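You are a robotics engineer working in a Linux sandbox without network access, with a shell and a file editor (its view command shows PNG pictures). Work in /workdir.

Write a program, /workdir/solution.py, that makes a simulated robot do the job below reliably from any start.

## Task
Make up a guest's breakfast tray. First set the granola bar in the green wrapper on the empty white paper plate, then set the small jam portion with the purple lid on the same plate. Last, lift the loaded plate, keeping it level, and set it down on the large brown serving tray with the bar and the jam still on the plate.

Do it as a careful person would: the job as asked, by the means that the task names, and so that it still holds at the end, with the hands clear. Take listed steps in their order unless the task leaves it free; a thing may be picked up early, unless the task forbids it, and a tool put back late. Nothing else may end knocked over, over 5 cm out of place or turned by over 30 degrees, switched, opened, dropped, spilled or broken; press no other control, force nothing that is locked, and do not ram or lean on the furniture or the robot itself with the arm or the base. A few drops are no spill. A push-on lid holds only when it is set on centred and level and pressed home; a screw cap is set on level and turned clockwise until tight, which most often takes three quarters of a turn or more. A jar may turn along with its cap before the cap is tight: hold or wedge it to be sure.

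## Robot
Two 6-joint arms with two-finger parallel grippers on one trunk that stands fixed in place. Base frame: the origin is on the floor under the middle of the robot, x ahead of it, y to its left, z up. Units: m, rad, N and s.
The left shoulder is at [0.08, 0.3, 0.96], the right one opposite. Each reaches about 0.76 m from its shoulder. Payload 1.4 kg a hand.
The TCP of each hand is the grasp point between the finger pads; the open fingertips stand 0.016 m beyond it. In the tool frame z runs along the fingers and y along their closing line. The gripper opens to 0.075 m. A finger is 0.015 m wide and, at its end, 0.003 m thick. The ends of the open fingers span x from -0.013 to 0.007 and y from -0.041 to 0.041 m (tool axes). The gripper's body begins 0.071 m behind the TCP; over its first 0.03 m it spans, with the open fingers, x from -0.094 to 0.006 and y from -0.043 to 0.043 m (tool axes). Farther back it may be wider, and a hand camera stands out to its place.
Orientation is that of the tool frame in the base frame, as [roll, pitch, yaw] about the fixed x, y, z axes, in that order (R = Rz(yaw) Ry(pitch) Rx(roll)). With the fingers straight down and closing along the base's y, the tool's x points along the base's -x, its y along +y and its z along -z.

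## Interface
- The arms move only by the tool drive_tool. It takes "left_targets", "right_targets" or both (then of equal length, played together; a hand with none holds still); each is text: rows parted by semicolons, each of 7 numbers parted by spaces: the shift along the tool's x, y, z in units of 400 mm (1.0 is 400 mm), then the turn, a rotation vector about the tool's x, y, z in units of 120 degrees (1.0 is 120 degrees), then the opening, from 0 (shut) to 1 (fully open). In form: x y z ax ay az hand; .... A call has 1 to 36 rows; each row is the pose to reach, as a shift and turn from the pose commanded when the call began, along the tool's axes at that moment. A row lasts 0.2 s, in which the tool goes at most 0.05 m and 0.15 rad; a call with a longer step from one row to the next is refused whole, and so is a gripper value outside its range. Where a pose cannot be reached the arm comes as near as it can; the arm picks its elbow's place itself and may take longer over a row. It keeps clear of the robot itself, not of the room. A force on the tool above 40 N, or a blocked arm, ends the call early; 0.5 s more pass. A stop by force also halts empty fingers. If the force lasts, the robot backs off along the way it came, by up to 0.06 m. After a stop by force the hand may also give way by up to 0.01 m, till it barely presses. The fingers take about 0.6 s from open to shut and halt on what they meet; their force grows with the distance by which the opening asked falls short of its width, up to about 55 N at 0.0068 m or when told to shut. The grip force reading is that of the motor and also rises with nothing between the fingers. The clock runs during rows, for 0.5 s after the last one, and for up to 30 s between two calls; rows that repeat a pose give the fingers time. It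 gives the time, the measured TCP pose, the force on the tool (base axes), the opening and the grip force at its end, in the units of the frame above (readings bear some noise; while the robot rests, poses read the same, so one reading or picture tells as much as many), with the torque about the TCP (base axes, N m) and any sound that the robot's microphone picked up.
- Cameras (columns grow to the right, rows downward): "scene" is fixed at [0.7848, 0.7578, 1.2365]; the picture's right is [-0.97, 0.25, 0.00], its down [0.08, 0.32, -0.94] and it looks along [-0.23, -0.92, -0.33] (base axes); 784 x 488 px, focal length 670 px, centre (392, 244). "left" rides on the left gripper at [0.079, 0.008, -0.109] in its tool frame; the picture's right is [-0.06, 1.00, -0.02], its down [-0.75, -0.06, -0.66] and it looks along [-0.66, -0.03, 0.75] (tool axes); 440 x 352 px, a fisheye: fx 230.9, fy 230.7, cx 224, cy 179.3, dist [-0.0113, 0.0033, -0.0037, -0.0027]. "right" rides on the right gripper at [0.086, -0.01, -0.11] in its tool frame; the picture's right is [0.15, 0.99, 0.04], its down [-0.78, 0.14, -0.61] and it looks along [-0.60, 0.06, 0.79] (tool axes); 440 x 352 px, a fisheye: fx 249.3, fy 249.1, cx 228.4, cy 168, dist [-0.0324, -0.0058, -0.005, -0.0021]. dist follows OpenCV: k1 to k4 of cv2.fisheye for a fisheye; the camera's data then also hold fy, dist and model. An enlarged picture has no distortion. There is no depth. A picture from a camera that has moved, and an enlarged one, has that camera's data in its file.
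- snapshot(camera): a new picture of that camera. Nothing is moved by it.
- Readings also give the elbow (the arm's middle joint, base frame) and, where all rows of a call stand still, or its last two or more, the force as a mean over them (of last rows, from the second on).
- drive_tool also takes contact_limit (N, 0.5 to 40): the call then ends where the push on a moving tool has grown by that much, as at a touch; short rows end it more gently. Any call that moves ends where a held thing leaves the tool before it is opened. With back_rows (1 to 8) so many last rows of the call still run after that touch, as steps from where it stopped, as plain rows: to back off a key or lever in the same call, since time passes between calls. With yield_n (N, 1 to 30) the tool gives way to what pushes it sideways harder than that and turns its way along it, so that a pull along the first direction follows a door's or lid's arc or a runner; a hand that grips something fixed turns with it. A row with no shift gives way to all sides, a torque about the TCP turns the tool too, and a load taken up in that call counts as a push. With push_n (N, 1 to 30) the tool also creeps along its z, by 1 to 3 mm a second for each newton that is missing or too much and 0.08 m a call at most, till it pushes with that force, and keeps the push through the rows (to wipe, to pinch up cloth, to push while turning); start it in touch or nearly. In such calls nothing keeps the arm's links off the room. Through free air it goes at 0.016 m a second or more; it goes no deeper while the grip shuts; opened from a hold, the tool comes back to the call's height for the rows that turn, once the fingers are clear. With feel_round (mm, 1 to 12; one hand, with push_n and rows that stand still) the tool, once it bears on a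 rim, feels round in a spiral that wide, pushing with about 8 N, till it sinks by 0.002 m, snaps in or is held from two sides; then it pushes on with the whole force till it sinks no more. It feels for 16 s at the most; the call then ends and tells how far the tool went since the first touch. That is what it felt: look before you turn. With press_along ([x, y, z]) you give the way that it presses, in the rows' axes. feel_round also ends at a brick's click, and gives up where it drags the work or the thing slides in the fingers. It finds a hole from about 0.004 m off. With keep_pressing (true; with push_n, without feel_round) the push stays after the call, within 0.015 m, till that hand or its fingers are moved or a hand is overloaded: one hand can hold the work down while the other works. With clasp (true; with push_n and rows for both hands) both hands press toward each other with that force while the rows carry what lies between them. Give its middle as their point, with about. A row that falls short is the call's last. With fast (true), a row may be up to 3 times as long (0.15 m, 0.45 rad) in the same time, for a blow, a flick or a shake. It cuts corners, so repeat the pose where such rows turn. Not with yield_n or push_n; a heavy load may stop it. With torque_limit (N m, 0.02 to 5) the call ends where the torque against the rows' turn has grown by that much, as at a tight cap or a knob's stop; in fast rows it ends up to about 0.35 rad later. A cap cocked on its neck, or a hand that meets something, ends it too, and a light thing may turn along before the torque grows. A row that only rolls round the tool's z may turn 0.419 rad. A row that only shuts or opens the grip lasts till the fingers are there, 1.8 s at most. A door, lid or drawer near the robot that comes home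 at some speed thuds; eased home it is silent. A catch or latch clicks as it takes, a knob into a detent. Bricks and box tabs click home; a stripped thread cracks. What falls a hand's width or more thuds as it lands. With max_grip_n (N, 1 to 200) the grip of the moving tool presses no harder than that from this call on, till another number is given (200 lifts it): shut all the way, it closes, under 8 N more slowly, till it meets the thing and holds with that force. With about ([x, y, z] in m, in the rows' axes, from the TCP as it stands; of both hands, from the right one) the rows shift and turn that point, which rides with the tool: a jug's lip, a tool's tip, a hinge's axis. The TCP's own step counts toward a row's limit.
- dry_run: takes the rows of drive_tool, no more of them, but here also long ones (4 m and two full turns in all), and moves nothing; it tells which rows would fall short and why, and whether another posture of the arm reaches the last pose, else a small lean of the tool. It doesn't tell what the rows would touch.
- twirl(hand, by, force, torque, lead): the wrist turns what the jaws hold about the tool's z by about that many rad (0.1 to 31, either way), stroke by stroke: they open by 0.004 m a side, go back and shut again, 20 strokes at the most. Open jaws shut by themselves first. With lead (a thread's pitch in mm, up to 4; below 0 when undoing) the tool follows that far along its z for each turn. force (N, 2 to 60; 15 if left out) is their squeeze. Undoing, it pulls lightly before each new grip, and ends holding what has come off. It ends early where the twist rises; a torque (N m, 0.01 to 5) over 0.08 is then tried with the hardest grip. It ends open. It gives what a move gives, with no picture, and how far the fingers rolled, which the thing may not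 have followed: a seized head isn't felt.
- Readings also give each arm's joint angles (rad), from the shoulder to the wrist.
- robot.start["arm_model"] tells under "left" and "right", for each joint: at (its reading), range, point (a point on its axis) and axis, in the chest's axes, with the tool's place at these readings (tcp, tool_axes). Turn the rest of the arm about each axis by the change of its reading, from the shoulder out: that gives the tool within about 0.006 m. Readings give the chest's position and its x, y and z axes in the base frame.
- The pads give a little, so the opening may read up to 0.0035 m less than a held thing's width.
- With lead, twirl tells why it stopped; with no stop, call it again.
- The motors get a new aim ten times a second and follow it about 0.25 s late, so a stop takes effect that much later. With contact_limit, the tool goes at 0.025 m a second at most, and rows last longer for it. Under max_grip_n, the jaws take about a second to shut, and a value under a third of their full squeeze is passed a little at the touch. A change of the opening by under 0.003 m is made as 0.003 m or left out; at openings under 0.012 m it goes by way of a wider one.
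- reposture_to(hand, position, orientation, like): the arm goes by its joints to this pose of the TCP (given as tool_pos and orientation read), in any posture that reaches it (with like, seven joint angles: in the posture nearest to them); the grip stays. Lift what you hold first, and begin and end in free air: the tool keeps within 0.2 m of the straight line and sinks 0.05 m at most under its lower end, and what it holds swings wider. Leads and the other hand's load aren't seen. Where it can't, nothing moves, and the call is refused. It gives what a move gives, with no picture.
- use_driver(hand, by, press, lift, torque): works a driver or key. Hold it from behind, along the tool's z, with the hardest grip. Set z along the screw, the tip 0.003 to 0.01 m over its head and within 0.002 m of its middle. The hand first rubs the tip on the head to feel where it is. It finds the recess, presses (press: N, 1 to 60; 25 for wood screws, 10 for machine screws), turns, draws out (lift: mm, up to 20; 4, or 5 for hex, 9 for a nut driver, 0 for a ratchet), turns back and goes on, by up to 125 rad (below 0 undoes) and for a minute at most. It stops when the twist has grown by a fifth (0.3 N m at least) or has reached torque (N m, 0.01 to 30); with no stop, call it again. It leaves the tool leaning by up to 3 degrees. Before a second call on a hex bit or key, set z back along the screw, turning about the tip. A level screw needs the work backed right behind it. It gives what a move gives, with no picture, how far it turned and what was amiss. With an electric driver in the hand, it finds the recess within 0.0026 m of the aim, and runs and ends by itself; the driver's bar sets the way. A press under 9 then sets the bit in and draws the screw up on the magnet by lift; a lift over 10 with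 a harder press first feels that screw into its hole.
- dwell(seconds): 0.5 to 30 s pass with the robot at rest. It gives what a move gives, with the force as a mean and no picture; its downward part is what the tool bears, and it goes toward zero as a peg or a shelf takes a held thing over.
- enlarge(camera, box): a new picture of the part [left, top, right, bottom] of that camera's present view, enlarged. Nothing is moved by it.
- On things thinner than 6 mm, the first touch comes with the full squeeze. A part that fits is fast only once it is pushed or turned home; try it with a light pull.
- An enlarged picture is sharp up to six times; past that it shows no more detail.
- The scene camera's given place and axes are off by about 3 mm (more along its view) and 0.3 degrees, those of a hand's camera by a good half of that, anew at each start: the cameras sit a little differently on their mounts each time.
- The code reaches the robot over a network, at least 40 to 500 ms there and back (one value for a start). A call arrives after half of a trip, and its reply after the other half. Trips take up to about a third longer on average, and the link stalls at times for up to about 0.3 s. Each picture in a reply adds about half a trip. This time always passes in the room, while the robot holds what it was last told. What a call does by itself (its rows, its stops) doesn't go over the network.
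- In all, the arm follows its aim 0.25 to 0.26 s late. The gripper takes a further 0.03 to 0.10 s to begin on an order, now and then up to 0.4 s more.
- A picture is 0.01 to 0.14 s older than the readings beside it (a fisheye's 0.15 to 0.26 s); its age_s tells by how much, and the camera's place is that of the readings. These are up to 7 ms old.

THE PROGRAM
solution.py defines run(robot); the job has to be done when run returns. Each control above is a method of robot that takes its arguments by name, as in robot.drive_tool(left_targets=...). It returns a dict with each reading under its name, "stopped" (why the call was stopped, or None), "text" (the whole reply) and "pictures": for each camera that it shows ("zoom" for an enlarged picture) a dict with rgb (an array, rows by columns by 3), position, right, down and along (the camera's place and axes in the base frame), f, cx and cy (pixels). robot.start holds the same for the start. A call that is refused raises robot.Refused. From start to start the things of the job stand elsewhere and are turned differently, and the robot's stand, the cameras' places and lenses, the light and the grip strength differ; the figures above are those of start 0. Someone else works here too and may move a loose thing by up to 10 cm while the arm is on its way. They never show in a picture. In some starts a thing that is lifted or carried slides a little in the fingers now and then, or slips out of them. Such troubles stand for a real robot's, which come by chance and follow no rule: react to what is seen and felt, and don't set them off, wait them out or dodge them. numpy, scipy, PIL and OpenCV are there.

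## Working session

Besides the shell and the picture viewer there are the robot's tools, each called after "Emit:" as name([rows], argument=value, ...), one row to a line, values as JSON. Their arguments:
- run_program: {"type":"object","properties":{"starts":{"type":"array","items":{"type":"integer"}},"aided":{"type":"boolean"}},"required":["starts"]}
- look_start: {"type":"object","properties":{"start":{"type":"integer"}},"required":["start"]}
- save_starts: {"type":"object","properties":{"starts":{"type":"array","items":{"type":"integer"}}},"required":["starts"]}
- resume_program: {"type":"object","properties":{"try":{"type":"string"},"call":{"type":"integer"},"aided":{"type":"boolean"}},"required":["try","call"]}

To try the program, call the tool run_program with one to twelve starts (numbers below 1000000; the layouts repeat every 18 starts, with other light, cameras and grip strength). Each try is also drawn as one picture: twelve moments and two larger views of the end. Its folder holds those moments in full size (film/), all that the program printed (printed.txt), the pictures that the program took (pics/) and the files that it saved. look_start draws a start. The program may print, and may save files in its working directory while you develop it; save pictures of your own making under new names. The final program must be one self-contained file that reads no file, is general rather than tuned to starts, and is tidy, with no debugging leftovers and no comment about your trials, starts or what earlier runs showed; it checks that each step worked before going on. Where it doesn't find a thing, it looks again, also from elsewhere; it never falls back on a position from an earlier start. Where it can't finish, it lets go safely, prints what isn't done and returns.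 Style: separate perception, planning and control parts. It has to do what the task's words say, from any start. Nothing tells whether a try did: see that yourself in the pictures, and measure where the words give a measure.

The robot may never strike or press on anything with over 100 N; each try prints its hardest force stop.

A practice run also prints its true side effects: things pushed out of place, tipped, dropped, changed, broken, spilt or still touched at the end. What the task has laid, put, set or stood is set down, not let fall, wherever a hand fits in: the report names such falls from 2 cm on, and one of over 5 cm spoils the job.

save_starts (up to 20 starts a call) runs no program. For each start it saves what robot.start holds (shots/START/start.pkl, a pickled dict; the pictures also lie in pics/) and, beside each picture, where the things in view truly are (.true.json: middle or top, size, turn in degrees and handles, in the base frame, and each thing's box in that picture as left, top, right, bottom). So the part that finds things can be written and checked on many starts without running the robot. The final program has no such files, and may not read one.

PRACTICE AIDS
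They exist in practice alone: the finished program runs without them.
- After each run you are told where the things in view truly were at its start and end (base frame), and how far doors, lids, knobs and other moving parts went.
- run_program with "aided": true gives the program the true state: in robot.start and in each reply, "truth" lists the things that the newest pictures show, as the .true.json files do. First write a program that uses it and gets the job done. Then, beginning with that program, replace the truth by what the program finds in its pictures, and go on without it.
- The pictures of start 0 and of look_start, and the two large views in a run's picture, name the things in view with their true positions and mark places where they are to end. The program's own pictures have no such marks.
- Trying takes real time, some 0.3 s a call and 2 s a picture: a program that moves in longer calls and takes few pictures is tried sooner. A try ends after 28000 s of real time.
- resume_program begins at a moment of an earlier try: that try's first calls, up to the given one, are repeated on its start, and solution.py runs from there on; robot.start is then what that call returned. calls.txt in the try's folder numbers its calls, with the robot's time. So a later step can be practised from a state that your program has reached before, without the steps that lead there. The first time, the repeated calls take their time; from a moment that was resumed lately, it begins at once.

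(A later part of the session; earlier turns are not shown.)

```bash
cd /workdir/dev && cat src/c_*.py
```

```text
@dataclass(eq=False)
class Thing:
    """A thing of the job. Dishes are told by their edge's polarity, food by its colour."""
    name: str
    shape: np.ndarray
    size: np.ndarray
    polarity: int = 0
    colour: str = ""
    scale_doubt: float = 0.005
    state: np.ndarray = None

    @property
    def place(self):
        """The middle of its foot."""
        return self.state[:3]

    @property
    def pose(self):
        return Pose(self.place, turn([*self.state[TILT_X:], 0]) @ turn(self.state[YAW] * UP))


class Eye:
    """A camera, with an estimate of how it is tilted (about x and y) and raised against its readings."""

    def __init__(self, name, doubt):
        self.name, self.error, self.doubt = name, np.zeros(3), np.diag(np.square(doubt))

    def truly(self, pose):
        return Pose(pose.p + self.error[2] * UP, turn(self.error * [1, 1, 0]) @ pose.R)

    def as_read(self, pose):
        return Pose(pose.p - self.error[2] * UP, turn(self.error * [-1, -1, 0]) @ pose.R)

    def age(self, joint_travel):
        """The error drifts as the arm changes its posture."""
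        self.doubt = self.doubt + np.diag(np.square([0.9 * DEG, 0.9 * DEG, 0.005])) * min(0.1 + joint_travel, 2)


@dataclass
class Sighting:
    """A thing in one picture: its expected state, the doubt about that, and what the picture says."""
    thing: Thing
    expected: np.ndarray
    doubt: np.ndarray
    state: np.ndarray
    match: object = None


class Reader:
    """Finds things in one view, together with the error of the camera that took it."""

    def __init__(self, view, eye, pivot, counter):
        self.view, self.eye, self.pivot = view, eye, pivot
        self.root = np.linalg.cholesky(eye.doubt)
        self.error, self.doubt, self.misfit, self.found = eye.error, eye.doubt, 0.0, []
        self.white = self.counter_colour(counter)

    def counter_colour(self, height):
        """The colour that the white counter has in this picture."""
        grid = WORK_MIDDLE + WORK_HALF * np.array(list(product(np.linspace(-0.4, 1, 20), np.linspace(-1, 1, 60))))
        pixels = self.pixels(np.c_[grid, np.full(len(grid), height)], self.error)
        pixels = pixels[self.view.shows(pixels)]
        colours = self.view.rgb[self.view.index(pixels)] if len(pixels) > 20 else self.view.rgb.reshape(-1, 3)
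        light = colours.min(axis=1)
        return np.median(colours[light >= np.median(light)], axis=0) + 1

    def pixels(self, points, error):
        raised = error[..., None, 2:] * UP
        return self.view.project((points - self.pivot - raised) @ turn(error * [1, 1, 0]) + self.pivot)

    def outline(self, sighting, error):
        return self.pixels(placed(sighting.thing.shape, sighting.state), error)

    def on_level(self, pixels, height):
        """Where the rays through these pixels meet a level plane."""
        tilt = turn(self.error * [1, 1, 0])
        origin = self.pivot + tilt @ (self.view.camera.p - self.pivot) + self.error[2] * UP
        rays = self.view.rays(pixels) @ tilt.T
        return origin + rays * (height - origin[2]) / np.minimum(rays[..., 2:], -1e-3)

    def adjust(self, sightings, error):
        """Fit the sightings' states and the camera's error. Gives that error, its doubt and the misfit."""
        free = [s.doubt > 0 for s in sightings]

        def residuals(z):
            error, parts = self.eye.error + self.root @ z[:3], [z]
            for s, mask, part in zip(sightings, free, np.split(z[3:], np.cumsum(np.sum(free, axis=1)))):
                s.state = s.expected.copy()
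                s.state[mask] += s.doubt[mask] * part
                off = s.match.errors(self.outline(s, error))
                parts.append(off / s.match.NOISE / (1 + (2 * off / s.match.NOISE) ** 2) ** 0.25)
            return np.concatenate(parts)

        guess = [np.linalg.solve(self.root, error - self.eye.error)]
        guess += [(s.state - s.expected)[mask] / s.doubt[mask] for s, mask in zip(sightings, free)]
        fit = least_squares(residuals, np.concatenate(guess), method="lm", xtol=1e-5, ftol=1e-5)
        residuals(fit.x)
        doubt = self.root @ np.linalg.inv(fit.jac.T @ fit.jac)[:3, :3] @ self.root.T
        return self.eye.error + self.root @ fit.x[:3], doubt, fit.cost

    def find_dish(self, thing, expected, doubt, tries):
        """Look for a dish's edge around its expected state."""
        view, spread = self.view, np.diag(doubt)[doubt > 0]

        def unpack(z):
            return expected + z[..., 3:] @ spread, self.error + z[..., :3] @ np.linalg.cholesky(self.doubt).T

        def score(z, blur):
            state, error = unpack(z)
            ring = silhouette(self.pixels(placed(thing.shape, state), error))
            inner = 0.85 * ring + 0.15 * ring.mean(axis=1, keepdims=True)
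            wrong = (wrong_shade[view.index(inner)] * view.shows(inner)).mean(axis=1)
            return ring_score(view, ring, thing.polarity, blur) * (1 - 0.6 * wrong) * in_work_area(state)

        wrong_shade = np.clip(0.5 - 2 * thing.polarity * ((view.rgb / self.white).min(axis=2) - 0.65), 0, 1)
        state, error = unpack(best_guess(score, 3 + len(spread), tries))
        sighting = Sighting(thing, expected, doubt, state)
        for reach in (3, 2):
            sighting.match = EdgeMatch(view, silhouette(self.outline(sighting, error)), thing.polarity, reach)
            error, _, alone = self.adjust([sighting], error)
        ring = silhouette(self.outline(sighting, error))
        shown = view.shows(ring).mean()
        traced = ring_score(view, ring, thing.polarity, 0) - UNSEEN * (1 - shown)
        trace(thing.name, "shown", shown, "traced", traced)  #DBG
        return traced > max(0.3, 0.45 * shown) and self.accept(sighting, alone)

    def still_there(self, food):
        """Whether a patch of its colour covers about the outline that a piece of food should have."""
        outline = self.pixels(placed(food.shape, food.state), self.error)
        offs = [np.abs(patch.errors(outline)).mean()
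                for patch in colour_patches(self.view, food.colour, self.white) if patch.used.mean() > 0.4]
        trace("still there?", np.array(offs))  #DBG
        return min(offs, default=np.inf) < 10

    def find_food(self, thing, resting):
        """Look for a colour patch of the thing's size and shape; resting(place) is how it would lie there."""
        options = []
        for patch in colour_patches(self.view, thing.colour, self.white):
            top = resting(thing, self.pivot)[0][Z] + 0.8 * thing.size[2]
            place = self.on_level(patch.middle, top)
            if patch.used.mean() < 0.6 or not in_work_area(place):
                continue
            expected, doubt = resting(thing, place)
            footprint = self.on_level(patch.outline, top)[:, :2].astype(np.float32)
            _, (one, other), angle = cv2.minAreaRect(footprint)
            if not 0.5 < max(one, other) / thing.size[0] < 4:
                continue
            for yaw in (angle, angle + 90):
                state = expected + np.eye(7)[YAW] * yaw * DEG
                sighting = Sighting(thing, state, doubt, state, patch)
                error, _, misfit = self.adjust([sighting], self.error)
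                off = np.abs(patch.errors(self.outline(sighting, error))).mean()
                trace(thing.name, place, "misfit", misfit, "off", off, np.ptp(patch.outline, axis=0))  #DBG
                if misfit < 15 and off < 0.5 + 0.02 * np.ptp(patch.outline, axis=0).max():
                    options.append((misfit, sighting))
        return any(self.accept(sighting, misfit) for misfit, sighting in sorted(options, key=lambda o: o[0]))

    def accept(self, sighting, misfit_alone):
        """Add a sighting, if it agrees with the others on where the counter is."""
        error, doubt, misfit = self.adjust([*self.found, sighting], self.error)
        trace(sighting.thing.name, "accept?", misfit - self.misfit - misfit_alone, "alone", misfit_alone)  #DBG
        if misfit > self.misfit + misfit_alone + 15:
            return False
        self.found.append(sighting)
        self.error, self.doubt, self.misfit = error, doubt, misfit
        return True

    def commit(self):
        """Fit all that was found at once, and keep the result. Gives the things seen."""
        if self.found:
            self.eye.error, self.eye.doubt, _ = self.adjust(self.found, self.error)
        for s in self.found:
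            s.thing.state = s.state
            if any(other.thing.polarity for other in self.found):
                s.thing.scale_doubt = min(s.thing.scale_doubt, 0.025)
        return {s.thing for s in self.found}


WORK_MIDDLE, WORK_HALF = np.array([0.62, 0.0]), np.array([0.28, 0.68])


def in_work_area(place):
    return (np.abs(place[..., :2] - WORK_MIDDLE) < WORK_HALF).all(axis=-1)


class World:
    """What is known of the counter and the four things on it."""

    def __init__(self, shoulder_height):
        self.plate = Thing("plate", plate_shape(), np.array([2 * PLATE_RADIUS] * 2 + [PLATE_HEIGHT]), polarity=1)
        self.tray = Thing("tray", tray_shape(), TRAY_SIZE, polarity=-1, scale_doubt=0.01)
        self.bar = Thing("granola bar", bar_shape(), BAR_SIZE, colour="green", scale_doubt=0.02)
        self.jam = Thing("jam portion", jam_shape(), JAM_SIZE, colour="purple", scale_doubt=0.06)
        self.food = [self.bar, self.jam]
        self.counter = shoulder_height - 0.1

    def ground(self, points, dishes=None):
        """The height of what lies under these points: counter, tray or plate."""
        height = np.full(points.shape[:-1], self.counter)
        for dish in (self.tray, self.plate) if dishes is None else dishes:
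            if dish.state is None:
                continue
            inset = self.inset(dish, points)
            wall, floor = (PLATE_RADIUS - PLATE_WELL, PLATE_FLOOR) if dish is self.plate else (TRAY_WALL, TRAY_FLOOR)
            top = dish.place[2] + np.interp(inset, [0, wall], [dish.size[2], floor])
            height = np.where(inset >= 0, np.maximum(top, height), height)
        return height

    def inset(self, thing, points):
        """How far inside a thing's edge these points lie, seen from above."""
        local = (points - thing.place) @ turn(thing.state[YAW] * UP)
        if thing is self.plate:
            return PLATE_RADIUS - span(local)
        beyond = np.abs(local[..., :2]) - thing.state[SCALE] * thing.size[:2] / 2
        return -span(np.maximum(beyond, 0)) - np.minimum(beyond.max(axis=-1), 0)

    def lies_on(self, thing, dish):
        """Whether a thing is known to lie well inside a dish."""
        margin = PLATE_RADIUS - 0.005 if thing is self.plate else 0.02 + thing.size[0] / 4
        return thing.state is not None and dish.state is not None and self.inset(dish, thing.place) > margin

    def resting(self, food, place):
        """The state of a piece of food that lies at this place, and the doubt about it."""
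        height = float(self.ground(place))
        scale = 1.0 if food.state is None or food is self.bar else food.state[SCALE]
        on_dish = height > self.counter
        lift, tilt = (0.003, 3 * DEG) if on_dish else (0.001, 0)
        return (np.array([*place[:2], height, 0, scale, 0, 0]),
                np.array([0.1, 0.1, lift, 1, food.scale_doubt, tilt, tilt]))

    def search_plan(self, dish, held, thorough):
        """Where to look for a dish, nearest first: expected state, doubt and number of samples."""
        turns, lift, tilt = dish is self.tray, 0, 0
        if dish.state is not None:
            last = np.array([*dish.place[:2], self.counter, dish.state[YAW], 1, 0, 0])
            if held:
                last[Z], last[TILT_X:], lift, tilt = dish.state[Z], dish.state[TILT_X:], 0.006, 3 * DEG
            elif dish is self.plate and self.lies_on(dish, self.tray):
                last[Z], lift, tilt = self.counter + TRAY_FLOOR, 0.002, DEG
            elif dish is self.plate and self.tray.state is not None and self.inset(self.tray, dish.place) > -PLATE_WELL - 0.02:
                last[Z], lift, tilt = self.counter + TRAY_FLOOR, 0.008, 5 * DEG
            yield last, np.array([0.015, 0.015, lift, 0.05 * turns, dish.scale_doubt, tilt, tilt]), 3000
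            if thorough:
                yield last, np.array([0.07, 0.07, lift, 0.3 * turns, dish.scale_doubt, tilt, tilt]), 15000
        if thorough:
            anywhere = np.array([*WORK_MIDDLE, self.counter, 0, 1, 0, 0])
            yield anywhere, np.array([*0.6 * WORK_HALF, lift, 1.5 * turns, dish.scale_doubt, tilt, tilt]), 40000

    def read(self, view, eye, pivot, wanted, ignored=(), plate_held=False):
        """Update the things that this view shows; those wanted are sought everywhere. Gives those seen."""
        reader = Reader(view, eye, pivot, self.counter)
        riders = {food: food.place - self.plate.place for food in self.food if self.lies_on(food, self.plate)}
        for dish in [self.plate] + [self.tray] * (self.tray in wanted):
            plan = self.search_plan(dish, plate_held and dish is self.plate, dish in wanted)
            if dish not in ignored and any(reader.find_dish(dish, *step) for step in plan):
                dish.state = reader.found[-1].state
        for food in self.food:
            if food not in ignored:
                reader.find_food(food, self.resting)
        seen = reader.commit()
        for food in set(riders) - seen:
            food.state[:3] = self.plate.place + riders[food]
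        record(self, reader, wanted, ignored, plate_held)  #DBG
        return seen
```

```bash
cd /workdir/dev && cat src/d_*.py src/e_*.py
```

```text
# ======================================================================================
# Planning
# ======================================================================================

PAD = np.array([0.0005, 0.0, 0.009])    # where the fingertips meet a low thing, in tool axes
CARRY_HEIGHT = 0.03                     # just over the rims, so that nothing can fall far
CAMERA_RADIUS = 0.013
LEAST_SLACK = 0.005                     # an elbow that gets straighter than this may snap through
FINGER_SKIN = np.array([[x, y, 0.016 - back]
                        for back in (0, 0.007, 0.015, 0.025, 0.037, 0.05, 0.063)
                        for x in np.linspace(0.007, -0.004 - 0.7 * back, 3)
                        for y in (0, 0.003 + 0.4 * back)])
FINGER_ROOT = np.array([[x, y, z] for x, y in ((0.007, 0.028), (-0.02, 0.028), (-0.05, 0.028), (-0.094, 0.012))
                        for z in (-0.05, -0.065)])
RIM_PITCH = 28 * DEG                    # the slope of the plate's wall, along which the fingers pinch it
RIM_BITE = 0.02
RIM_OPENING = 0.026


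def hand_axes(yaw, lean, side_tilt=0.0):
    """Fingers down and closing across `yaw`, then leaned so that they point along it. Takes stacks."""
    yaw, lean, side_tilt = (np.asarray(a, float)[..., None] for a in (yaw, lean, side_tilt))
    return turn(yaw * UP) @ turn(side_tilt * AHEAD) @ turn(-lean * LEFT) @ FINGERS_DOWN


def grid(*ranges):
    return [a.ravel() for a in np.meshgrid(*ranges, indexing="ij")]


def both_fingers(corners, R, opening):
    """Points of both fingers from the TCP, for stacks of tool axes and openings."""
    one = corners + np.asarray(opening)[..., None, None] / 2 * LEFT
    return np.concatenate([one, one * [1, -1, 1]], axis=-2) @ np.swapaxes(R, -1, -2)


def shortfall(value, wanted):
    """0 where a value has the wanted size, growing to 1 where it is zero."""
    return np.maximum(1 - value / wanted, 0) ** 2


@dataclass
class Grasp:
    """A hand pose with the opening to come in with. A hold that is not firm only serves to shift a thing."""
    pose: Pose
    opening: float
    held: Pose              # the thing in tool axes, once it is held: x along the fingers, z up
    size: np.ndarray        # its size along those axes
    firm: bool


class Planner:
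    """Chooses hand poses for one arm by rating many candidates."""

    def __init__(self, world, kinematics, eye, camera_in_tool):
        self.world, self.kinematics, self.eye, self.camera = world, kinematics, eye, camera_in_tool

    def slack(self, p, R):
        read = self.eye.as_read(Pose(p, R))
        return self.kinematics.slack(read.p, read.R)

    def outward(self, place):
        return bearing(place - self.kinematics.base)

    def lookout(self, yaw, distance=0.42):
        """A high pose from which the hand's camera overlooks the counter in this direction."""
        base = np.array([*self.kinematics.base[:2], self.world.counter + 0.18])
        return Pose(base + distance * heading(yaw), hand_axes(yaw, 32 * DEG))

    def over_plate(self, goal):
        """A pose short of a set-down pose, upright enough for the camera to take in the whole plate."""
        yaw, lean = bearing(goal.R[:, 1]) - np.pi / 2, np.arccos(-goal.R[2, 2])
        upright = max(lean - 30 * DEG, 0)
        return Pose(goal.p - 0.02 * heading(yaw) + (CARRY_HEIGHT + 0.02 * upright) * UP,
                    turn(upright * goal.R[:, 1]) @ goal.R)

    def gap(self, points, things):
        """The least distance from each set of points to these things."""
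        gaps = [np.ones(points.shape[:-2])]
        for thing in things:
            if thing.state is not None:
                inset = self.world.inset(thing, points)
                top = thing.place[2] + thing.size[2]
                if thing.polarity:
                    top = np.where(inset > 0, self.world.ground(points, [thing]), top)
                apart = np.stack([-inset, points[..., 2] - top], axis=-1)
                gaps.append((span(np.maximum(apart, 0)) + np.minimum(apart.max(axis=-1), 0)).min(axis=-1))
        return np.min(gaps, axis=0)

    def camera_gap(self, p, R, things):
        lens = (p + R @ self.camera)[:, None]
        return np.minimum(self.gap(lens, things), lens[:, 0, 2] - self.world.counter) - CAMERA_RADIUS

    def lean_for_plate(self):
        """The least lean at which the hand reaches the middle of the plate."""
        leans = np.arange(0, 48, 2) * DEG
        R = hand_axes(self.outward(self.world.plate.place), leans)
        reached = self.slack(self.world.plate.place + 0.012 * UP - R @ PAD, R) > 0.008
        return leans[reached][0] if reached.any() else leans[-1]

    def pick(self, food, present=None):
        """The best way to take a piece of food by two opposite sides, or None. Prefers the present tool axes."""
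        world = self.world
        size = food.size * food.state[SCALE]
        quarter, skew, lean, side_tilt, part = grid(
            range(0, 4, 1 if size[0] < FULL_OPENING - 0.015 else 2), np.arange(-45, 46, 5) * DEG,
            np.arange(-18, 52, 3) * DEG, np.array([-5, 0, 5]) * DEG, np.linspace(-0.3, 0.3, 7))
        length, width = size[quarter % 2], size[1 - quarter % 2]
        way, offset = food.state[YAW] + quarter * np.pi / 2, part * length
        R = hand_axes(way + skew, lean, side_tilt)
        p = food.place + offset[:, None] * heading(way) - R @ PAD + 0.008 * UP
        slack = np.minimum(self.slack(p, R), self.slack(p + CARRY_HEIGHT * UP, R) + 0.008)
        upright = np.maximum(self.lean_for_plate() - lean, 0)
        firm = (upright < 13 * DEG) & (np.abs(offset) < 0.023) & (np.abs(skew) < 21 * DEG)
        cost = ((skew / (12 * DEG)) ** 2 + (side_tilt / (4 * DEG)) ** 2 + 6 * shortfall(slack, 0.015)
                + ((lean - 30 * DEG) / (30 * DEG)) ** 2 + (part / 0.2) ** 2 + 1.5 * (quarter % 2)
                + np.where(firm, (offset / 0.012) ** 2 + (upright / (6 * DEG)) ** 2, 12))
        if present is not None:
            cost += np.minimum(np.linalg.norm(rotvec(present.T @ R), axis=1) / (15 * DEG), 2)
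        best = [k for k in np.argsort(cost) if slack[k] > LEAST_SLACK][:1500]
        if not best:
            return None
        k, play = grid(best, [0.014, 0.026, 0.04])
        p, R, opening = p[k], R[k], np.minimum(width[k] + play, FULL_OPENING)
        fingers = both_fingers(FINGER_SKIN, R, opening)
        p[:, 2] = food.place[2] - fingers[..., 2].min(axis=1)
        fingers += p[:, None]
        others = [t for t in (world.bar, world.jam, world.plate, world.tray) if t is not food and t.state is not None]
        beside = [t for t in others if not (t.polarity and world.inset(t, food.place) > 0)]
        own, near, lens = self.gap(fingers, [food]), self.gap(fingers, beside), self.camera_gap(p, R, others)
        total = (cost[k] + 6 * shortfall(own, 0.012) + 6 * shortfall(near, 0.01) + 6 * shortfall(lens, 0.014)
                 + 10 * play + 1000 * ((own < 0.003) | (lens < 0.003)))
        choice = total.argmin()
        trace("pick", food.name, "cost", total[choice], "skew/lean/side", np.array([skew, lean, side_tilt])[:, k[choice]] / DEG, "off", offset[k[choice]], "need", self.lean_for_plate() / DEG, "slack", slack[k[choice]], "gaps", np.array([own, near, lens])[:, choice].round(3), "open", opening[choice], firm[k[choice]])  #DBG
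        if total[choice] > 1000:
            return None
        pose, k = Pose(p[choice], R[choice]), k[choice]
        squared = Pose(food.place + offset[k] * (heading(way[k]) - heading(way[k] + skew[k])), turn((way[k] + skew[k]) * UP))
        return Grasp(pose, opening[choice], pose.inverse() @ squared, np.array([length[k], width[k], size[2]]), firm[k])

    def hook(self, food):
        """For food beyond grasping reach: the shut fingers lie on their side over its far edge, or on its top. Or None."""
        size, yaw = food.size * food.state[SCALE], self.outward(food.place)
        lean, beyond = grid(np.arange(41, 66, 2) * DEG, np.arange(-0.05, 0.07, 0.003))
        R = hand_axes(yaw, lean) @ turn(-np.pi / 2 * UP)
        spot = food.place + size[2] * UP + beyond[:, None] * heading(yaw)
        p = spot + 0.003 * UP - R @ FINGERTIP.mean(axis=0)
        slack, inset = self.slack(p, R), self.world.inset(food, spot)
        far_edge = beyond[inset > 0].max()
        cost = (((beyond - far_edge - 0.012) / 0.008) ** 2 + lean / (5 * DEG) + 4 * shortfall(slack, 0.012)
                + 1000 * ((slack < LEAST_SLACK) | ((beyond < 0) & (inset < 0.006))))
        choice = cost.argmin()
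        trace("hook", cost[choice], lean[choice] / DEG, beyond[choice] - far_edge, slack[choice])  #DBG
        pose = Pose(p[choice], R[choice])
        return Grasp(pose, 0.0, pose.inverse() @ Pose(food.place, turn(yaw * UP)), size, False) if cost[choice] < 1000 else None

    def set_aside(self, food, grasp):
        """The hand pose that leaves badly held food on the counter close by, lying handier for the next grasp.

        It comes no nearer to the counter's front edge than it or the plate's middle is already.
        """
        world = self.world
        steps = np.arange(-0.09, 0.091, 0.01)
        dx, dy, part = grid(steps, steps, np.linspace(0, 1, 5))
        shift = np.c_[dx, dy, 0 * dx]
        start = grasp.pose @ grasp.held
        spot = start.p + shift
        swing = wrap(self.outward(food.place) - bearing(start.R[:, 0]))
        R = turn(part[:, None] * swing * UP) @ grasp.pose.R
        p = spot - R @ grasp.held.p
        way = start.p + 0.005 * UP + np.linspace(0.5, 1, 3)[:, None] * shift[:, None]
        room = self.gap(way, {*world.food, world.plate, world.tray} - {food}) - grasp.size[0] / 2
        cost = (((span(spot - self.kinematics.base) - 0.56) / 0.04) ** 2 + (span(shift) / 0.05) ** 2
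                + ((1 - part) * swing / (15 * DEG)) ** 2 + 20 * shortfall(room, 0.025) + 20 * shortfall(self.slack(p, R), 0.01)
                + 1000 * (spot[:, 0] < min(start.p[0], world.plate.place[0]) - 0.001))
        choice = cost.argmin()
        trace("aside", cost[choice], shift[choice], part[choice] * swing / DEG)  #DBG
        return Pose(p[choice], R[choice])

    def set_down(self, food, grasp, present=None):
        """The hand pose that sets a held piece of food in the plate's well, beside the other piece, or None.

        The first piece goes off the middle to leave room.
        """
        world, plate = self.world, self.world.plate
        other = world.jam if food is world.bar else world.bar
        held, (length, width, _) = grasp.held, grasp.size
        steps = np.arange(-0.048, 0.049, 0.006)
        dx, dy, swing, tip = grid(steps, steps, np.arange(-48, 49, 8) * DEG, np.arange(-3, 16, 3) * DEG)
        yaw = self.outward(plate.place) + swing
        R = hand_axes(yaw, np.arctan2(-held.R[0, 2], -held.R[2, 2]) + tip)
        spot = plate.place + np.c_[dx, dy, np.full(len(dx), PLATE_FLOOR)]
        p = spot - R @ held.p
        slack = self.slack(p, R)
        keep = (slack > LEAST_SLACK) & (np.hypot(dx, dy) < 0.05)
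        if not keep.any():
            return None
        dx, dy, swing, tip, yaw, R, p, slack = (a[keep] for a in (dx, dy, swing, tip, yaw, R, p, slack))
        edge = np.array(list(product(np.linspace(-0.5, 0.5, 5) * length, np.linspace(-0.5, 0.5, 3) * width, [0.005])))
        edge = p[:, None] + held(edge) @ np.swapaxes(R, 1, 2)
        fingers = p[:, None] + both_fingers(FINGER_SKIN, R, width + 0.014)
        overhang = np.maximum(span(edge - plate.place).max(axis=1) - PLATE_WELL + 0.006, 0)
        near = self.gap(np.concatenate([edge, fingers], axis=1), [other])
        lens = self.camera_gap(p, R, [other, plate, world.tray])
        cost = ((overhang / 0.008) ** 2 + (tip / (5 * DEG)) ** 2 + (swing / (40 * DEG)) ** 2 + (dx ** 2 + dy ** 2) / 0.04 ** 2
                + 5 * shortfall(slack, 0.015) + 20 * shortfall(near, 0.01) + 6 * shortfall(lens, 0.014)
                + 1000 * (lens < 0.002))
        if other.state is None or world.inset(plate, other.place) < 0:
            cost += 6 * shortfall(np.abs(dy * np.cos(yaw) - dx * np.sin(yaw)), 0.024)
        if present is not None:
            cost += np.minimum(span(p - present.p) / 0.02, 1) + np.linalg.norm(rotvec(present.R.T @ R), axis=1) / (20 * DEG)
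        choice = cost.argmin()
        trace("place", food.name, "cost", cost[choice], "d", np.array([dx, dy])[:, choice], "swing/tip", np.array([swing, tip])[:, choice] / DEG, "slack/over/near/lens", np.array([slack, overhang, near, lens])[:, choice].round(3))  #DBG
        return Pose(p[choice], R[choice]) if cost[choice] < 1000 else None

    def rim_grip(self, present=None):
        """The pose in which the open fingers straddle the plate's rim, and the way in; or None."""
        world, plate = self.world, self.world.plate
        swing, roll = grid(np.arange(-60, 61, 5) * DEG, [-np.pi / 2, np.pi / 2])
        yaw = self.outward(plate.place) + swing
        tilt = turn([*plate.state[TILT_X:], 0])
        inward = heading(yaw) @ tilt.T
        R = tilt @ hand_axes(yaw, np.pi / 2 - RIM_PITCH) @ turn(roll[:, None] * UP)
        p = plate.place + PLATE_HEIGHT * tilt[:, 2] - PLATE_RADIUS * inward - R @ [-0.002, 0, 0.016 - RIM_BITE]
        fingers = both_fingers(np.concatenate([FINGER_SKIN, FINGER_ROOT]), R, RIM_OPENING)
        lowest = ((p[:, None] + both_fingers(FINGERTIP, R, RIM_OPENING) - plate.place) @ tilt[:, 2]).min(axis=1)
        p += (0.003 - lowest)[:, None] * tilt[:, 2]
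        slack = np.minimum(self.slack(p + CARRY_HEIGHT * UP, R), self.slack(p - 0.05 * inward, R))
        near = np.min([self.gap((p - back * inward)[:, None] + fingers, [world.tray]) for back in (0, 0.02, 0.04)], axis=0)
        food = self.gap(p[:, None] + fingers - 0.01 * UP, [world.bar, world.jam])
        cost = ((swing / (40 * DEG)) ** 2 + (yaw / (40 * DEG)) ** 2 + 5 * shortfall(slack, 0.02)
                + 8 * shortfall(near, 0.012) + 8 * shortfall(food, 0.008) + 1000 * (slack < LEAST_SLACK))
        if present is not None:
            cost += np.linalg.norm(rotvec(present.T @ R), axis=1) / (15 * DEG)
        choice = cost.argmin()
        trace("rim", cost[choice], "yaw/roll", np.array([yaw, roll])[:, choice] / DEG, np.array([slack, near, food])[:, choice])  #DBG
        return (Pose(p[choice], R[choice]), inward[choice]) if cost[choice] < 1000 else None

    def landing(self, held, present=None):
        """The hand pose that sets the held plate level on the tray with the fingers clear of its rim, or None.

        `held` is the plate's pose in tool axes.
        """
        tray = self.world.tray
        steps = np.arange(-0.08, 0.081, 0.008)
        dx, dy, swing = grid(steps, steps, np.arange(-60, 61, 5) * DEG)
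        yaw = self.outward(tray.place) + swing
        R = turn((yaw - bearing(held.R[2]))[:, None] * UP) @ held.R.T
        spot = tray.place + np.c_[dx, dy, np.full(len(dx), TRAY_FLOOR)]
        p = spot - R @ held.p
        slack = np.minimum(self.slack(p + CARRY_HEIGHT * UP, R), self.slack(p - 0.04 * R[:, :, 2], R))
        room = self.world.inset(tray, spot) - PLATE_RADIUS
        fingers = p[:, None] + both_fingers(np.concatenate([FINGER_SKIN, FINGER_ROOT]), R, RIM_OPENING)
        low = fingers[..., 2] < tray.place[2] + tray.size[2] + 0.002
        inside = np.where(low, self.world.inset(tray, fingers) - TRAY_WALL / 2, 1).min(axis=1)
        cost = ((dx ** 2 + dy ** 2) / 0.025 ** 2 + (swing / (40 * DEG)) ** 2 + 5 * shortfall(slack, 0.02)
                + 30 * shortfall(room, 0.035) + np.minimum(2 * shortfall(inside, 0.01), 2) + 1000 * ((slack < LEAST_SLACK) | (room < 0.005)))
        if present is not None:
            cost += np.minimum(span(p - present.p) / 0.02, 1) + np.linalg.norm(rotvec(present.R.T @ R), axis=1) / (40 * DEG)
        choice = cost.argmin()
        trace("landing", cost[choice], np.array([dx, dy, slack, room, inside])[:, choice], swing[choice] / DEG)  #DBG
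        return Pose(p[choice], R[choice]) if cost[choice] < 1000 else None


# ======================================================================================
# Control
# ======================================================================================

BRISK, STEADY, GENTLE = 0.03, 0.018, 0.008    # mean metres a row
FOOD_GRIP, FULL_GRIP = 5.5, 200               # newtons


class Arm:
    """Moves one arm. Poses given to it and by it are true ones, as far as its camera has told."""

    def __init__(self, robot, side, world):
        self.robot, self.side = robot, side
        self.kinematics = Kinematics(robot.start, side)
        self.eye = Eye(side, [3 * DEG, 3 * DEG, 0.015])
        self.take(robot.start)
        self.command, self.opening = self.reading, FULL_OPENING
        self.joints_at_last_look = self.joints
        camera = self.reading.inverse()(robot.start["pictures"][side]["position"])
        self.plan = Planner(world, self.kinematics, self.eye, camera)

    def take(self, reply):
        axes = Rotation.from_euler("xyz", reply[f"{self.side}_orientation"]).as_matrix()
        self.reading = Pose(np.array(reply[f"{self.side}_tool_pos"]), axes)
        self.joints = np.array(reply[f"{self.side}_joint angles"])[Kinematics.JOINTS]
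        self.width = reply[f"{self.side}_gripper_width"]

    @property
    def pose(self):
        return self.eye.truly(self.reading)

    def within_reach(self, pose):
        """The pose, drawn in toward the shoulder as far as needed."""
        pulls = np.arange(0, 0.15, 0.0005)[:, None] * heading(bearing(self.kinematics.base - pose(self.kinematics.wrist)))
        slack = self.kinematics.slack(pose.p + pulls, pose.R)
        return pose.shifted(pulls[np.argmax(np.minimum(slack, LEAST_SLACK))])

    def drive(self, command, speed=BRISK, opening=None, rest=0, **options):
        """Ease the commanded pose along a straight line. Tells whether the robot ran it to its end."""
        self.opening = self.opening if opening is None else opening
        line = np.linspace(0, 1, 21)
        path = [self.within_reach(self.command.toward(command, part)) for part in line]
        effort = np.cumsum([0] + [1e-6 + a.distance(b) for a, b in zip(path, path[1:])])
        count = min(int(np.ceil(effort[-1] / speed)), 36 - rest)
        clock = np.minimum(np.arange(1, count + rest + 1) / count, 1)
        rows = []
        for part in np.interp(clock ** 2 * (3 - 2 * clock) * effort[-1], effort, line):
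            aim = self.within_reach(self.command.toward(command, part))
            step = self.command.inverse() @ aim
            numbers = [*step.p / 0.4, *rotvec(step.R) / (120 * DEG), np.clip(self.opening / FULL_OPENING, 0, 1)]
            rows.append(" ".join(f"{n:.6f}" for n in numbers))
        reply = self.robot.drive_tool(**{f"{self.side}_targets": "; ".join(rows)}, **options)
        self.take(reply)
        trace(self.side[0], "t", reply["t"], "true", self.pose.p, "lag", ((self.reading.p - aim.p) * 1e3).round(1), "F", np.array(reply[f"{self.side}_force"]), "elb", self.joints[2], round(float(self.kinematics.solve(aim.p, aim.R)[0][2]), 2), "w", self.width, reply[f"{self.side}_finger_force"], *[f"{k}: {v}" for k, v in reply.items() if v and not k.startswith(("left_", "right_", "chest", "t", "pictures", "stops so", "left joints", "right joints", "stopped in"))])  #DBG
        self.command = self.reading if reply["stopped"] else aim
        return not reply["stopped"]

    def move(self, pose, speed=BRISK, opening=None):
        return self.drive(self.eye.as_read(pose), speed, opening)

    def rise(self, height):
        """Go straight up, if the hand is lower than this."""
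        if self.pose.p[2] < height - 0.015:
            self.drive(self.command.shifted((height - self.pose.p[2]) * UP), STEADY)

    def settle(self, pose, tolerance=0.003, rounds=2):
        """Make up for the distance by which the soft joints rest off their command."""
        goal = self.eye.as_read(pose)
        for _ in range(rounds):
            miss, twist = goal.p - self.reading.p, rotvec(goal.R @ self.reading.R.T)
            if np.linalg.norm(miss) < tolerance or np.linalg.norm(self.command.p - goal.p) > 0.02:
                break
            self.drive(Pose(self.command.p + 0.85 * miss, turn(0.85 * twist) @ self.command.R), GENTLE)

    def lift(self, pose):
        """Go gently up to a pose, making up for the height by which a rising hand lags."""
        done = self.move(pose, GENTLE)
        low = pose.p[2] - self.pose.p[2]
        return done and (low < 0.005 or self.drive(self.command.shifted(min(low, 0.02) * UP), GENTLE))

    def grip(self, opening, force=None):
        """Move the fingers and wait for them."""
        self.drive(self.command, opening=opening, rest=1, **({"max_grip_n": force} if force else {}))

    def touch_down(self, pose, press=-0.002):
        """Lower the hand onto a surface expected at this pose, till it no longer follows its command.

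        It then rests there, with the command `press` metres deeper than a bare touch needs.
        Gives how much higher than expected the surface was.
        """
        goal = self.eye.as_read(pose)
        lag, step, free = 0.007, max(self.command.p[2] - goal.p[2] - 0.003, 0.004), True
        while self.command.p[2] > goal.p[2] - 0.035:
            before = self.reading.p[2]
            sideways = np.clip(0.5 * (goal.p - self.reading.p), -0.003, 0.003) * [free, free, 0]
            finished = self.drive(self.command.shifted(sideways - step * UP), GENTLE)
            behind = self.reading.p[2] - self.command.p[2]
            free = before - self.reading.p[2] > 0.0012 and behind < 0.012
            lag = behind if free else lag
            if not finished or behind > max(lag + 0.006, 0.007):
                break
            step = 0.004
        higher = self.reading.p[2] - goal.p[2]
        trace("touched", (self.reading.p - goal.p) * 1e3)  #DBG
        self.drive(self.command.shifted((self.reading.p[2] - self.command.p[2] - lag - press) * UP), GENTLE)
        return higher
```

```bash
cd /workdir/dev && cat src/f_*.py src/y_*.py
```

```text
# ======================================================================================
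# The job
# ======================================================================================

ATTEMPTS = 7
PINCHED_RIM = 0.0008    # the least opening that the fingers read with the plate between them


class Unfinished(Exception):
    """A step of the job cannot be done."""


class Job:
    def __init__(self, robot):
        self.robot = robot
        self.world = World(robot.start["chest position"][2])
        self.arms = [Arm(robot, side, self.world) for side in ("left", "right")]
        self.scene = Eye("scene", [0.3 * DEG, 0.3 * DEG, 0.04])
        self.tray_in_scene = None

    # ---- looking ----

    def look_from_scene(self, wanted, ignored=()):
        view = View(self.robot.snapshot(camera="scene")["pictures"]["scene"])
        return self.world.read(view, self.scene, np.array([*WORK_MIDDLE, self.world.counter]), wanted, ignored)

    def survey(self):
        """A first look from the scene camera. The size of the dishes in it tells how high the counter is."""
        world = self.world
        for thing in self.look_from_scene([world.plate, world.tray]):
            thing.state[Z] -= self.scene.error[2]
        world.counter -= self.scene.error[2]
        self.scene.error[2] = 0

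    def watch_tray(self, follow):
        """Note where the scene camera sees the tray; if asked, follow a move made since the last note."""
        world, tray = self.world, self.world.tray
        believed = tray.state.copy()
        if self.look_from_scene([tray], [world.plate, *world.food]):
            if follow and self.tray_in_scene is not None:
                moved = tray.state - self.tray_in_scene
                trace("tray moved", moved)  #DBG
                if span(moved) > 0.02:
                    believed[[X, Y, YAW]] += moved[[X, Y, YAW]]
            self.tray_in_scene = tray.state
        tray.state = believed

    def hand_view(self, arm, grasp=None):
        """A picture from a hand's camera, with the gripper and what it holds marked as being in the way."""
        view = View(self.robot.snapshot(camera=arm.side)["pictures"][arm.side])
        for part in (*finger_points(FINGER, arm.width), PALM):
            view.hide(arm.reading(part))
        if grasp:
            view.hide((arm.reading @ grasp.held)(grasp.size * list(product((-0.55, 0.55), (-0.5, 0.5), (0, 1)))))
        return view

    def look(self, arm, wanted, grasp=None, **options):
        """Update the world from a hand's camera. Gives the things seen."""
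        arm.eye.age(np.abs(arm.joints - arm.joints_at_last_look).max())
        arm.joints_at_last_look = arm.joints
        return self.world.read(self.hand_view(arm, grasp), arm.eye, arm.reading.p, wanted, **options)

    def stand_back(self, arm, yaw=0.0):
        """Take an empty hand up to its lookout."""
        lookout = arm.plan.lookout(yaw)
        if arm.pose.distance(lookout) > 0.04:
            arm.rise(self.world.counter + 0.1)
            arm.move(lookout, opening=RIM_OPENING)

    def find(self, arm, things):
        """Look out for things with one hand, from several places if need be. Tells whether all were seen."""
        for other in self.arms:
            if other is not arm:
                self.stand_back(other)
        missing = set(things)
        for swing in np.array([0, 20, -20, 45, -45]) * DEG:
            places = [thing.place for thing in missing if thing.state is not None] or [np.array([*WORK_MIDDLE, 0])]
            self.stand_back(arm, np.clip(arm.plan.outward(np.mean(places, axis=0)) + swing, -55 * DEG, 55 * DEG))
            missing -= self.look(arm, missing)
            if not missing:
                return True
        return False

    def arms_by_reach(self, *things):
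        """The arms, the one that reaches these things best first."""
        places = np.array([thing.place for thing in things if thing.state is not None] or [np.zeros(3)])
        return sorted(self.arms, key=lambda arm: span(places - arm.kinematics.base).max())

    def locate(self, *things):
        """Find things with the hand that is to work on them. Gives that hand's arm."""
        for arm in self.arms_by_reach(*things):
            if self.find(arm, things):
                best = self.arms_by_reach(*things)[0]
                return best if best is not arm and self.find(best, things) else arm
        raise Unfinished("cannot find the " + " or the ".join(thing.name for thing in things))

    # ---- the food ----

    def load(self, food):
        """Get a piece of food onto the plate, and see that it lies there."""
        world = self.world
        for _ in range(ATTEMPTS):
            arm = self.locate(food, world.plate)
            if world.lies_on(food, world.plate):
                return
            trace("== take", food.name)  #DBG
            grasp = self.close_in(arm, food)
            if grasp is None:
                continue
            if grasp.opening == 0:
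                self.draw_nearer(arm, food, grasp)
            elif self.pick_up(arm, grasp):
                trace("== put", food.name)  #DBG
                goal = self.carry_to_plate(arm, food, grasp) if grasp.firm else arm.plan.set_aside(food, grasp)
                self.set_down(arm, food, grasp, goal or grasp.pose)
        raise Unfinished(f"the {food.name} does not come to lie on the plate")

    def close_in(self, arm, food):
        """Bring the fingers just over a piece of food, under the hand's camera. Gives the grasp, or None."""
        grasp, distance, doubted = arm.plan.pick(food) or arm.plan.hook(food), 1, None
        for _ in range(ATTEMPTS):
            if grasp is None or distance > 2:
                break
            aim = grasp.pose
            stand_off = aim.shifted((0.04 + 0.02 * distance) * UP - 0.045 * distance * aim.R[:, 2] * [1, 1, 0])
            arm.rise(stand_off.p[2] - 0.02)
            arm.move(stand_off, opening=grasp.opening)
            if food not in self.look(arm, [food]):
                distance += 1
                continue
            grasp = arm.plan.pick(food, aim.R) or arm.plan.hook(food)
            if grasp is None or span(grasp.pose.p - aim.p) > 0.02 or grasp.pose.distance(aim) > 0.06:
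                continue
            hover = grasp.pose.shifted(0.024 * UP)
            arm.move(hover, STEADY, grasp.opening)
            arm.settle(hover, 0.004)
            seen_twice = doubted is not None and span(food.place - doubted) < 0.01
            if seen_twice or Reader(self.hand_view(arm), arm.eye, arm.reading.p, self.world.counter).still_there(food):
                return grasp
            doubted = food.place.copy()
        return None

    def draw_nearer(self, arm, food, grasp):
        """Slide a piece of food over the counter with a fingertip on top of it."""
        goal = arm.plan.set_aside(food, grasp)
        arm.touch_down(grasp.pose, press=0.006)
        closeup(self.robot, arm.pose.p, "press")  #DBG
        arm.drive(arm.command.shifted(goal.p - grasp.pose.p), GENTLE)
        closeup(self.robot, arm.pose.p, "drawn")  #DBG

    def pick_up(self, arm, grasp):
        """Feel down to what the food lies on, grip it lightly and lift it. Tells whether it is held."""
        higher = arm.touch_down(grasp.pose)
        if higher > 0.011:
            return False
        closeup(self.robot, arm.pose.p, "down")  #DBG
        arm.eye.error[2] -= higher
        arm.grip(0, FOOD_GRIP)
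        if abs(arm.width - grasp.size[1]) < 0.012 and arm.lift(grasp.pose.shifted(CARRY_HEIGHT * UP)):
            closeup(self.robot, arm.pose.p, "held")  #DBG
            return arm.width > grasp.size[1] / 2
        arm.grip(grasp.opening)
        return False

    def carry_to_plate(self, arm, food, grasp):
        """Carry held food low to the plate and look where that is now. Gives the pose to set it down, or None."""
        goal = arm.plan.set_down(food, grasp)
        for _ in range(3):
            aim = goal
            if aim is None or not arm.move(arm.plan.over_plate(aim), STEADY):
                break
            self.look(arm, [self.world.plate], grasp, ignored=[food])
            goal = arm.plan.set_down(food, grasp, aim)
            if goal and span(goal.p - aim.p) < 0.03:
                break
        return goal

    def set_down(self, arm, food, grasp, goal):
        """Lower held food till it touches, and let go. Does nothing if it has slipped out on the way."""
        if arm.width > grasp.size[1] / 2 and arm.move(goal.shifted(0.026 * UP), STEADY):
            arm.settle(goal.shifted(0.02 * UP), 0.004)
            arm.touch_down(goal)
            closeup(self.robot, arm.pose.p, "set")  #DBG
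            arm.grip(arm.width + 0.014)
        food.state[:2] = (arm.pose @ grasp.held).p[:2]

    # ---- the plate ----

    def serve(self):
        """Get the loaded plate onto the tray, and see that it stands there."""
        world = self.world
        for _ in range(ATTEMPTS):
            arm = self.locate(world.plate, world.tray)
            if world.lies_on(world.plate, world.tray):
                return
            self.watch_tray(follow=False)
            trace("== take plate")  #DBG
            held = self.take_plate(arm)
            if held:
                trace("== put plate")  #DBG
                self.put_plate(arm, held)
                self.let_go_of_plate(arm)
        raise Unfinished("the plate does not come to stand on the tray")

    def take_plate(self, arm):
        """Slide the fingers over the plate's rim and pinch it. Gives its pose in tool axes, or None."""
        world, plate = self.world, self.world.plate
        grip, close = arm.plan.rim_grip(), False
        for _ in range(ATTEMPTS):
            if grip is None:
                return None
            aim, inward = grip
            stand_off = aim.shifted(0.02 * UP - 0.04 * inward if close else 0.08 * UP - 0.06 * inward)
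            arm.rise(stand_off.p[2])
            arm.move(stand_off, STEADY if close else BRISK, RIM_OPENING)
            if plate not in self.look(arm, [plate], ignored=world.food):
                return None
            grip = arm.plan.rim_grip(aim.R)
            steady = grip and span(grip[0].p - aim.p) < 0.015
            if steady and close:
                break
            close = steady
        else:
            return None
        aim, inward = grip
        arm.move(aim.shifted(0.002 * UP - 0.028 * inward), GENTLE)
        arm.settle(aim.shifted(0.001 * UP - 0.026 * inward), 0.002)
        arm.drive(arm.command.shifted(aim.p - arm.pose.p - 0.003 * UP), GENTLE)
        trace("miss", (arm.pose.p - aim.p) * 1e3)  #DBG
        closeup(self.robot, arm.pose.p + 0.04 * inward, "in")  #DBG
        for opening in (0.018, 0.011, 0.007, 0.0035):
            arm.drive(arm.command.shifted((opening - arm.opening) / 2 * UP), GENTLE, opening, max_grip_n=FULL_GRIP)
        closeup(self.robot, arm.pose.p + 0.04 * inward, "near")  #DBG
        arm.grip(0)
        closeup(self.robot, arm.pose.p + 0.04 * inward, "shut")  #DBG
        return arm.pose.inverse() @ plate.pose

    def plate_in_hand(self, arm, held):
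        """Look how the plate sits in the hand. Gives its pose in tool axes, or None if it has slipped out."""
        world, plate = self.world, self.world.plate
        expected = arm.pose @ held
        plate.state[:3] = expected.p
        plate.state[TILT_X:] = np.cross(UP, expected.R[:, 2])[:2]
        if arm.width < PINCHED_RIM:
            return None
        self.look(arm, [], ignored=world.food, plate_held=True)
        trace("held", (arm.pose.inverse() @ plate.pose).p, (arm.pose.inverse() @ plate.pose).R[:, 2], "was", held.p, held.R[:, 2])  #DBG
        return arm.pose.inverse() @ plate.pose

    def put_plate(self, arm, held):
        """Lift the pinched plate, carry it level and low to the tray, and set it down there."""
        source = arm.pose
        arm.lift(source.shifted(0.026 * UP))
        closeup(self.robot, arm.pose.p, "up")  #DBG
        aim = None
        for _ in range(ATTEMPTS):
            held = self.plate_in_hand(arm, held)
            if held is None:
                return
            self.watch_tray(follow=True)
            goal = arm.plan.landing(held, aim) or source
            if aim and span(goal.p - aim.p) < 0.02:
                break
            aim = goal
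            arm.move(aim.shifted(0.026 * UP), STEADY)
        closeup(self.robot, (arm.pose @ held).p, "over", 0.25)  #DBG
        arm.move(goal.shifted(0.016 * UP), GENTLE)
        arm.touch_down(goal)
        self.world.plate.state[:3] = (arm.pose @ held).p
        closeup(self.robot, arm.pose.p, "landed")  #DBG

    def let_go_of_plate(self, arm):
        """Open the fingers, raise the wrist over any rim behind them, and draw them out."""
        tip = arm.command(0.016 * UP)
        along = arm.command.R[:, 2]
        raised = turn(10 * DEG * unit(np.cross(UP, along)))
        arm.grip(0.02)
        arm.drive(Pose(tip + raised @ (arm.command.p - tip) + 0.004 * UP, raised @ arm.command.R), GENTLE)
        arm.drive(arm.command.shifted(-0.04 * along), GENTLE)
        closeup(self.robot, arm.pose.p, "out")  #DBG


def run(robot):
    job = Job(robot)
    world = job.world
    try:
        job.survey()
        job.load(world.bar)
        job.load(world.jam)
        job.serve()
        print("done")
    except Unfinished as trouble:
        print("Not done:", trouble)
    job.arms[1].grip(0, FULL_GRIP)  #DBG
    job.arms[1].grip(0, FULL_GRIP)  #DBG
import pickle, copy
DEBUG = {"n": 0, "save": True, "ims": [], "lines": []}


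def trace(*a):
    line = " ".join(f"{x:.4g}" if isinstance(x, (float, np.floating)) else
                    np.array2string(x, precision=4, suppress_small=True, max_line_width=300) if isinstance(x, np.ndarray) else str(x) for x in a)
    DEBUG["lines"].append(line)
    if DEBUG["save"]:
        with open("notes.txt", "a") as f:
            print(line, file=f)


def record(world, reader, wanted, ignored, loose):
    im = reader.view.data["rgb"][..., ::-1].copy()
    edge = cv2.morphologyEx(reader.view.hidden, cv2.MORPH_GRADIENT, np.ones((2, 2), np.uint8)) > 0
    im[edge] = (255, 160, 0)
    for s in reader.found:
        px = reader.outline(s, reader.eye.error)
        if s.thing.polarity:
            for u in silhouette(px):
                cv2.circle(im, tuple(int(round(x)) for x in np.clip(u, -999, 2999)), 1, (0, 0, 255), -1)
        else:
            cv2.polylines(im, [cv2.convexHull(np.rint(px).astype(np.int32))], True, (0, 255, 255), 1)
    DEBUG["n"] += 1
    cv2.putText(im, f"{DEBUG['n']} {reader.eye.name}", (4, im.shape[0] - 6), 0, .6, (0, 255, 0), 2)
    trace("LOOK", DEBUG["n"], reader.eye.name, "err", reader.eye.error * [1 / DEG, 1 / DEG, 1e3], "+-", np.sqrt(np.diag(reader.eye.doubt)) * [1 / DEG, 1 / DEG, 1e3],
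          *[x for s in reader.found for x in ("|", s.thing.name, (s.state * [1, 1, 1, 1 / DEG, 1, 1 / DEG, 1 / DEG]).round(3))])
    DEBUG["ims"].append(im)
    if DEBUG["save"]:
        cv2.imwrite(f"look{DEBUG['n']:02d}.jpg", im)
        pickle.dump(dict(pic=reader.view.data, hidden=reader.view.hidden, pivot=reader.pivot, before=DEBUG["before"],
                         after={s.thing.name: s.state for s in reader.found}, error=reader.eye.error,
                         wanted=[t.name for t in wanted], ignored=[t.name for t in ignored], held=loose), open(f"look{DEBUG['n']:02d}.pkl", "wb"))


def tell(robot, tag):
    for t in robot.snapshot(camera="scene").get("truth") or []:
        if t["name"] in ("granola bar", "paper plate", "jam portion"):
            trace("TRUTH", tag, t["name"], t["centre"], "yaw", t["yaw"], "tilt", t["tilt"], t["foot_top_z"])


def closeup(robot, P, name, half=0.16):
    if not robot.start.get("truth"):
        return
    DEBUG["c"] = DEBUG.get("c", 0) + 1
    name = f"{DEBUG['c']:02d}{name}"
    v = View(robot.start["pictures"]["scene"])
    u = v.project(P)
    h = v.focal[0] * half / np.linalg.norm(P - v.camera.p) * np.array([1, .62])
    u = np.clip(u, h, v.size - h)
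    r = robot.enlarge(camera="scene", box=[int(x) for x in (*(u - h), *(u + h))])
    cv2.imwrite(f"close_{name}.jpg", r["pictures"]["zoom"]["rgb"][..., ::-1])
    trace("TRUTH", name, *[f"| {t['name'].split()[1][:4]} {t['centre']} y{t['yaw']:.0f} t{t['tilt']}" for t in r.get("truth") or []
                           if t["name"] in ("granola bar", "paper plate", "jam portion", "serving tray")])



def _read(self, view, eye, *a, _plain=World.read, **k):
    DEBUG["before"] = copy.deepcopy(dict(counter=self.counter, eye=(eye.name, eye.error, eye.doubt),
                                         things={t.name: (t.state, t.scale_doubt) for t in (self.plate, self.tray, *self.food)}))
    return _plain(self, view, eye, *a, **k)


World.read = _read
```

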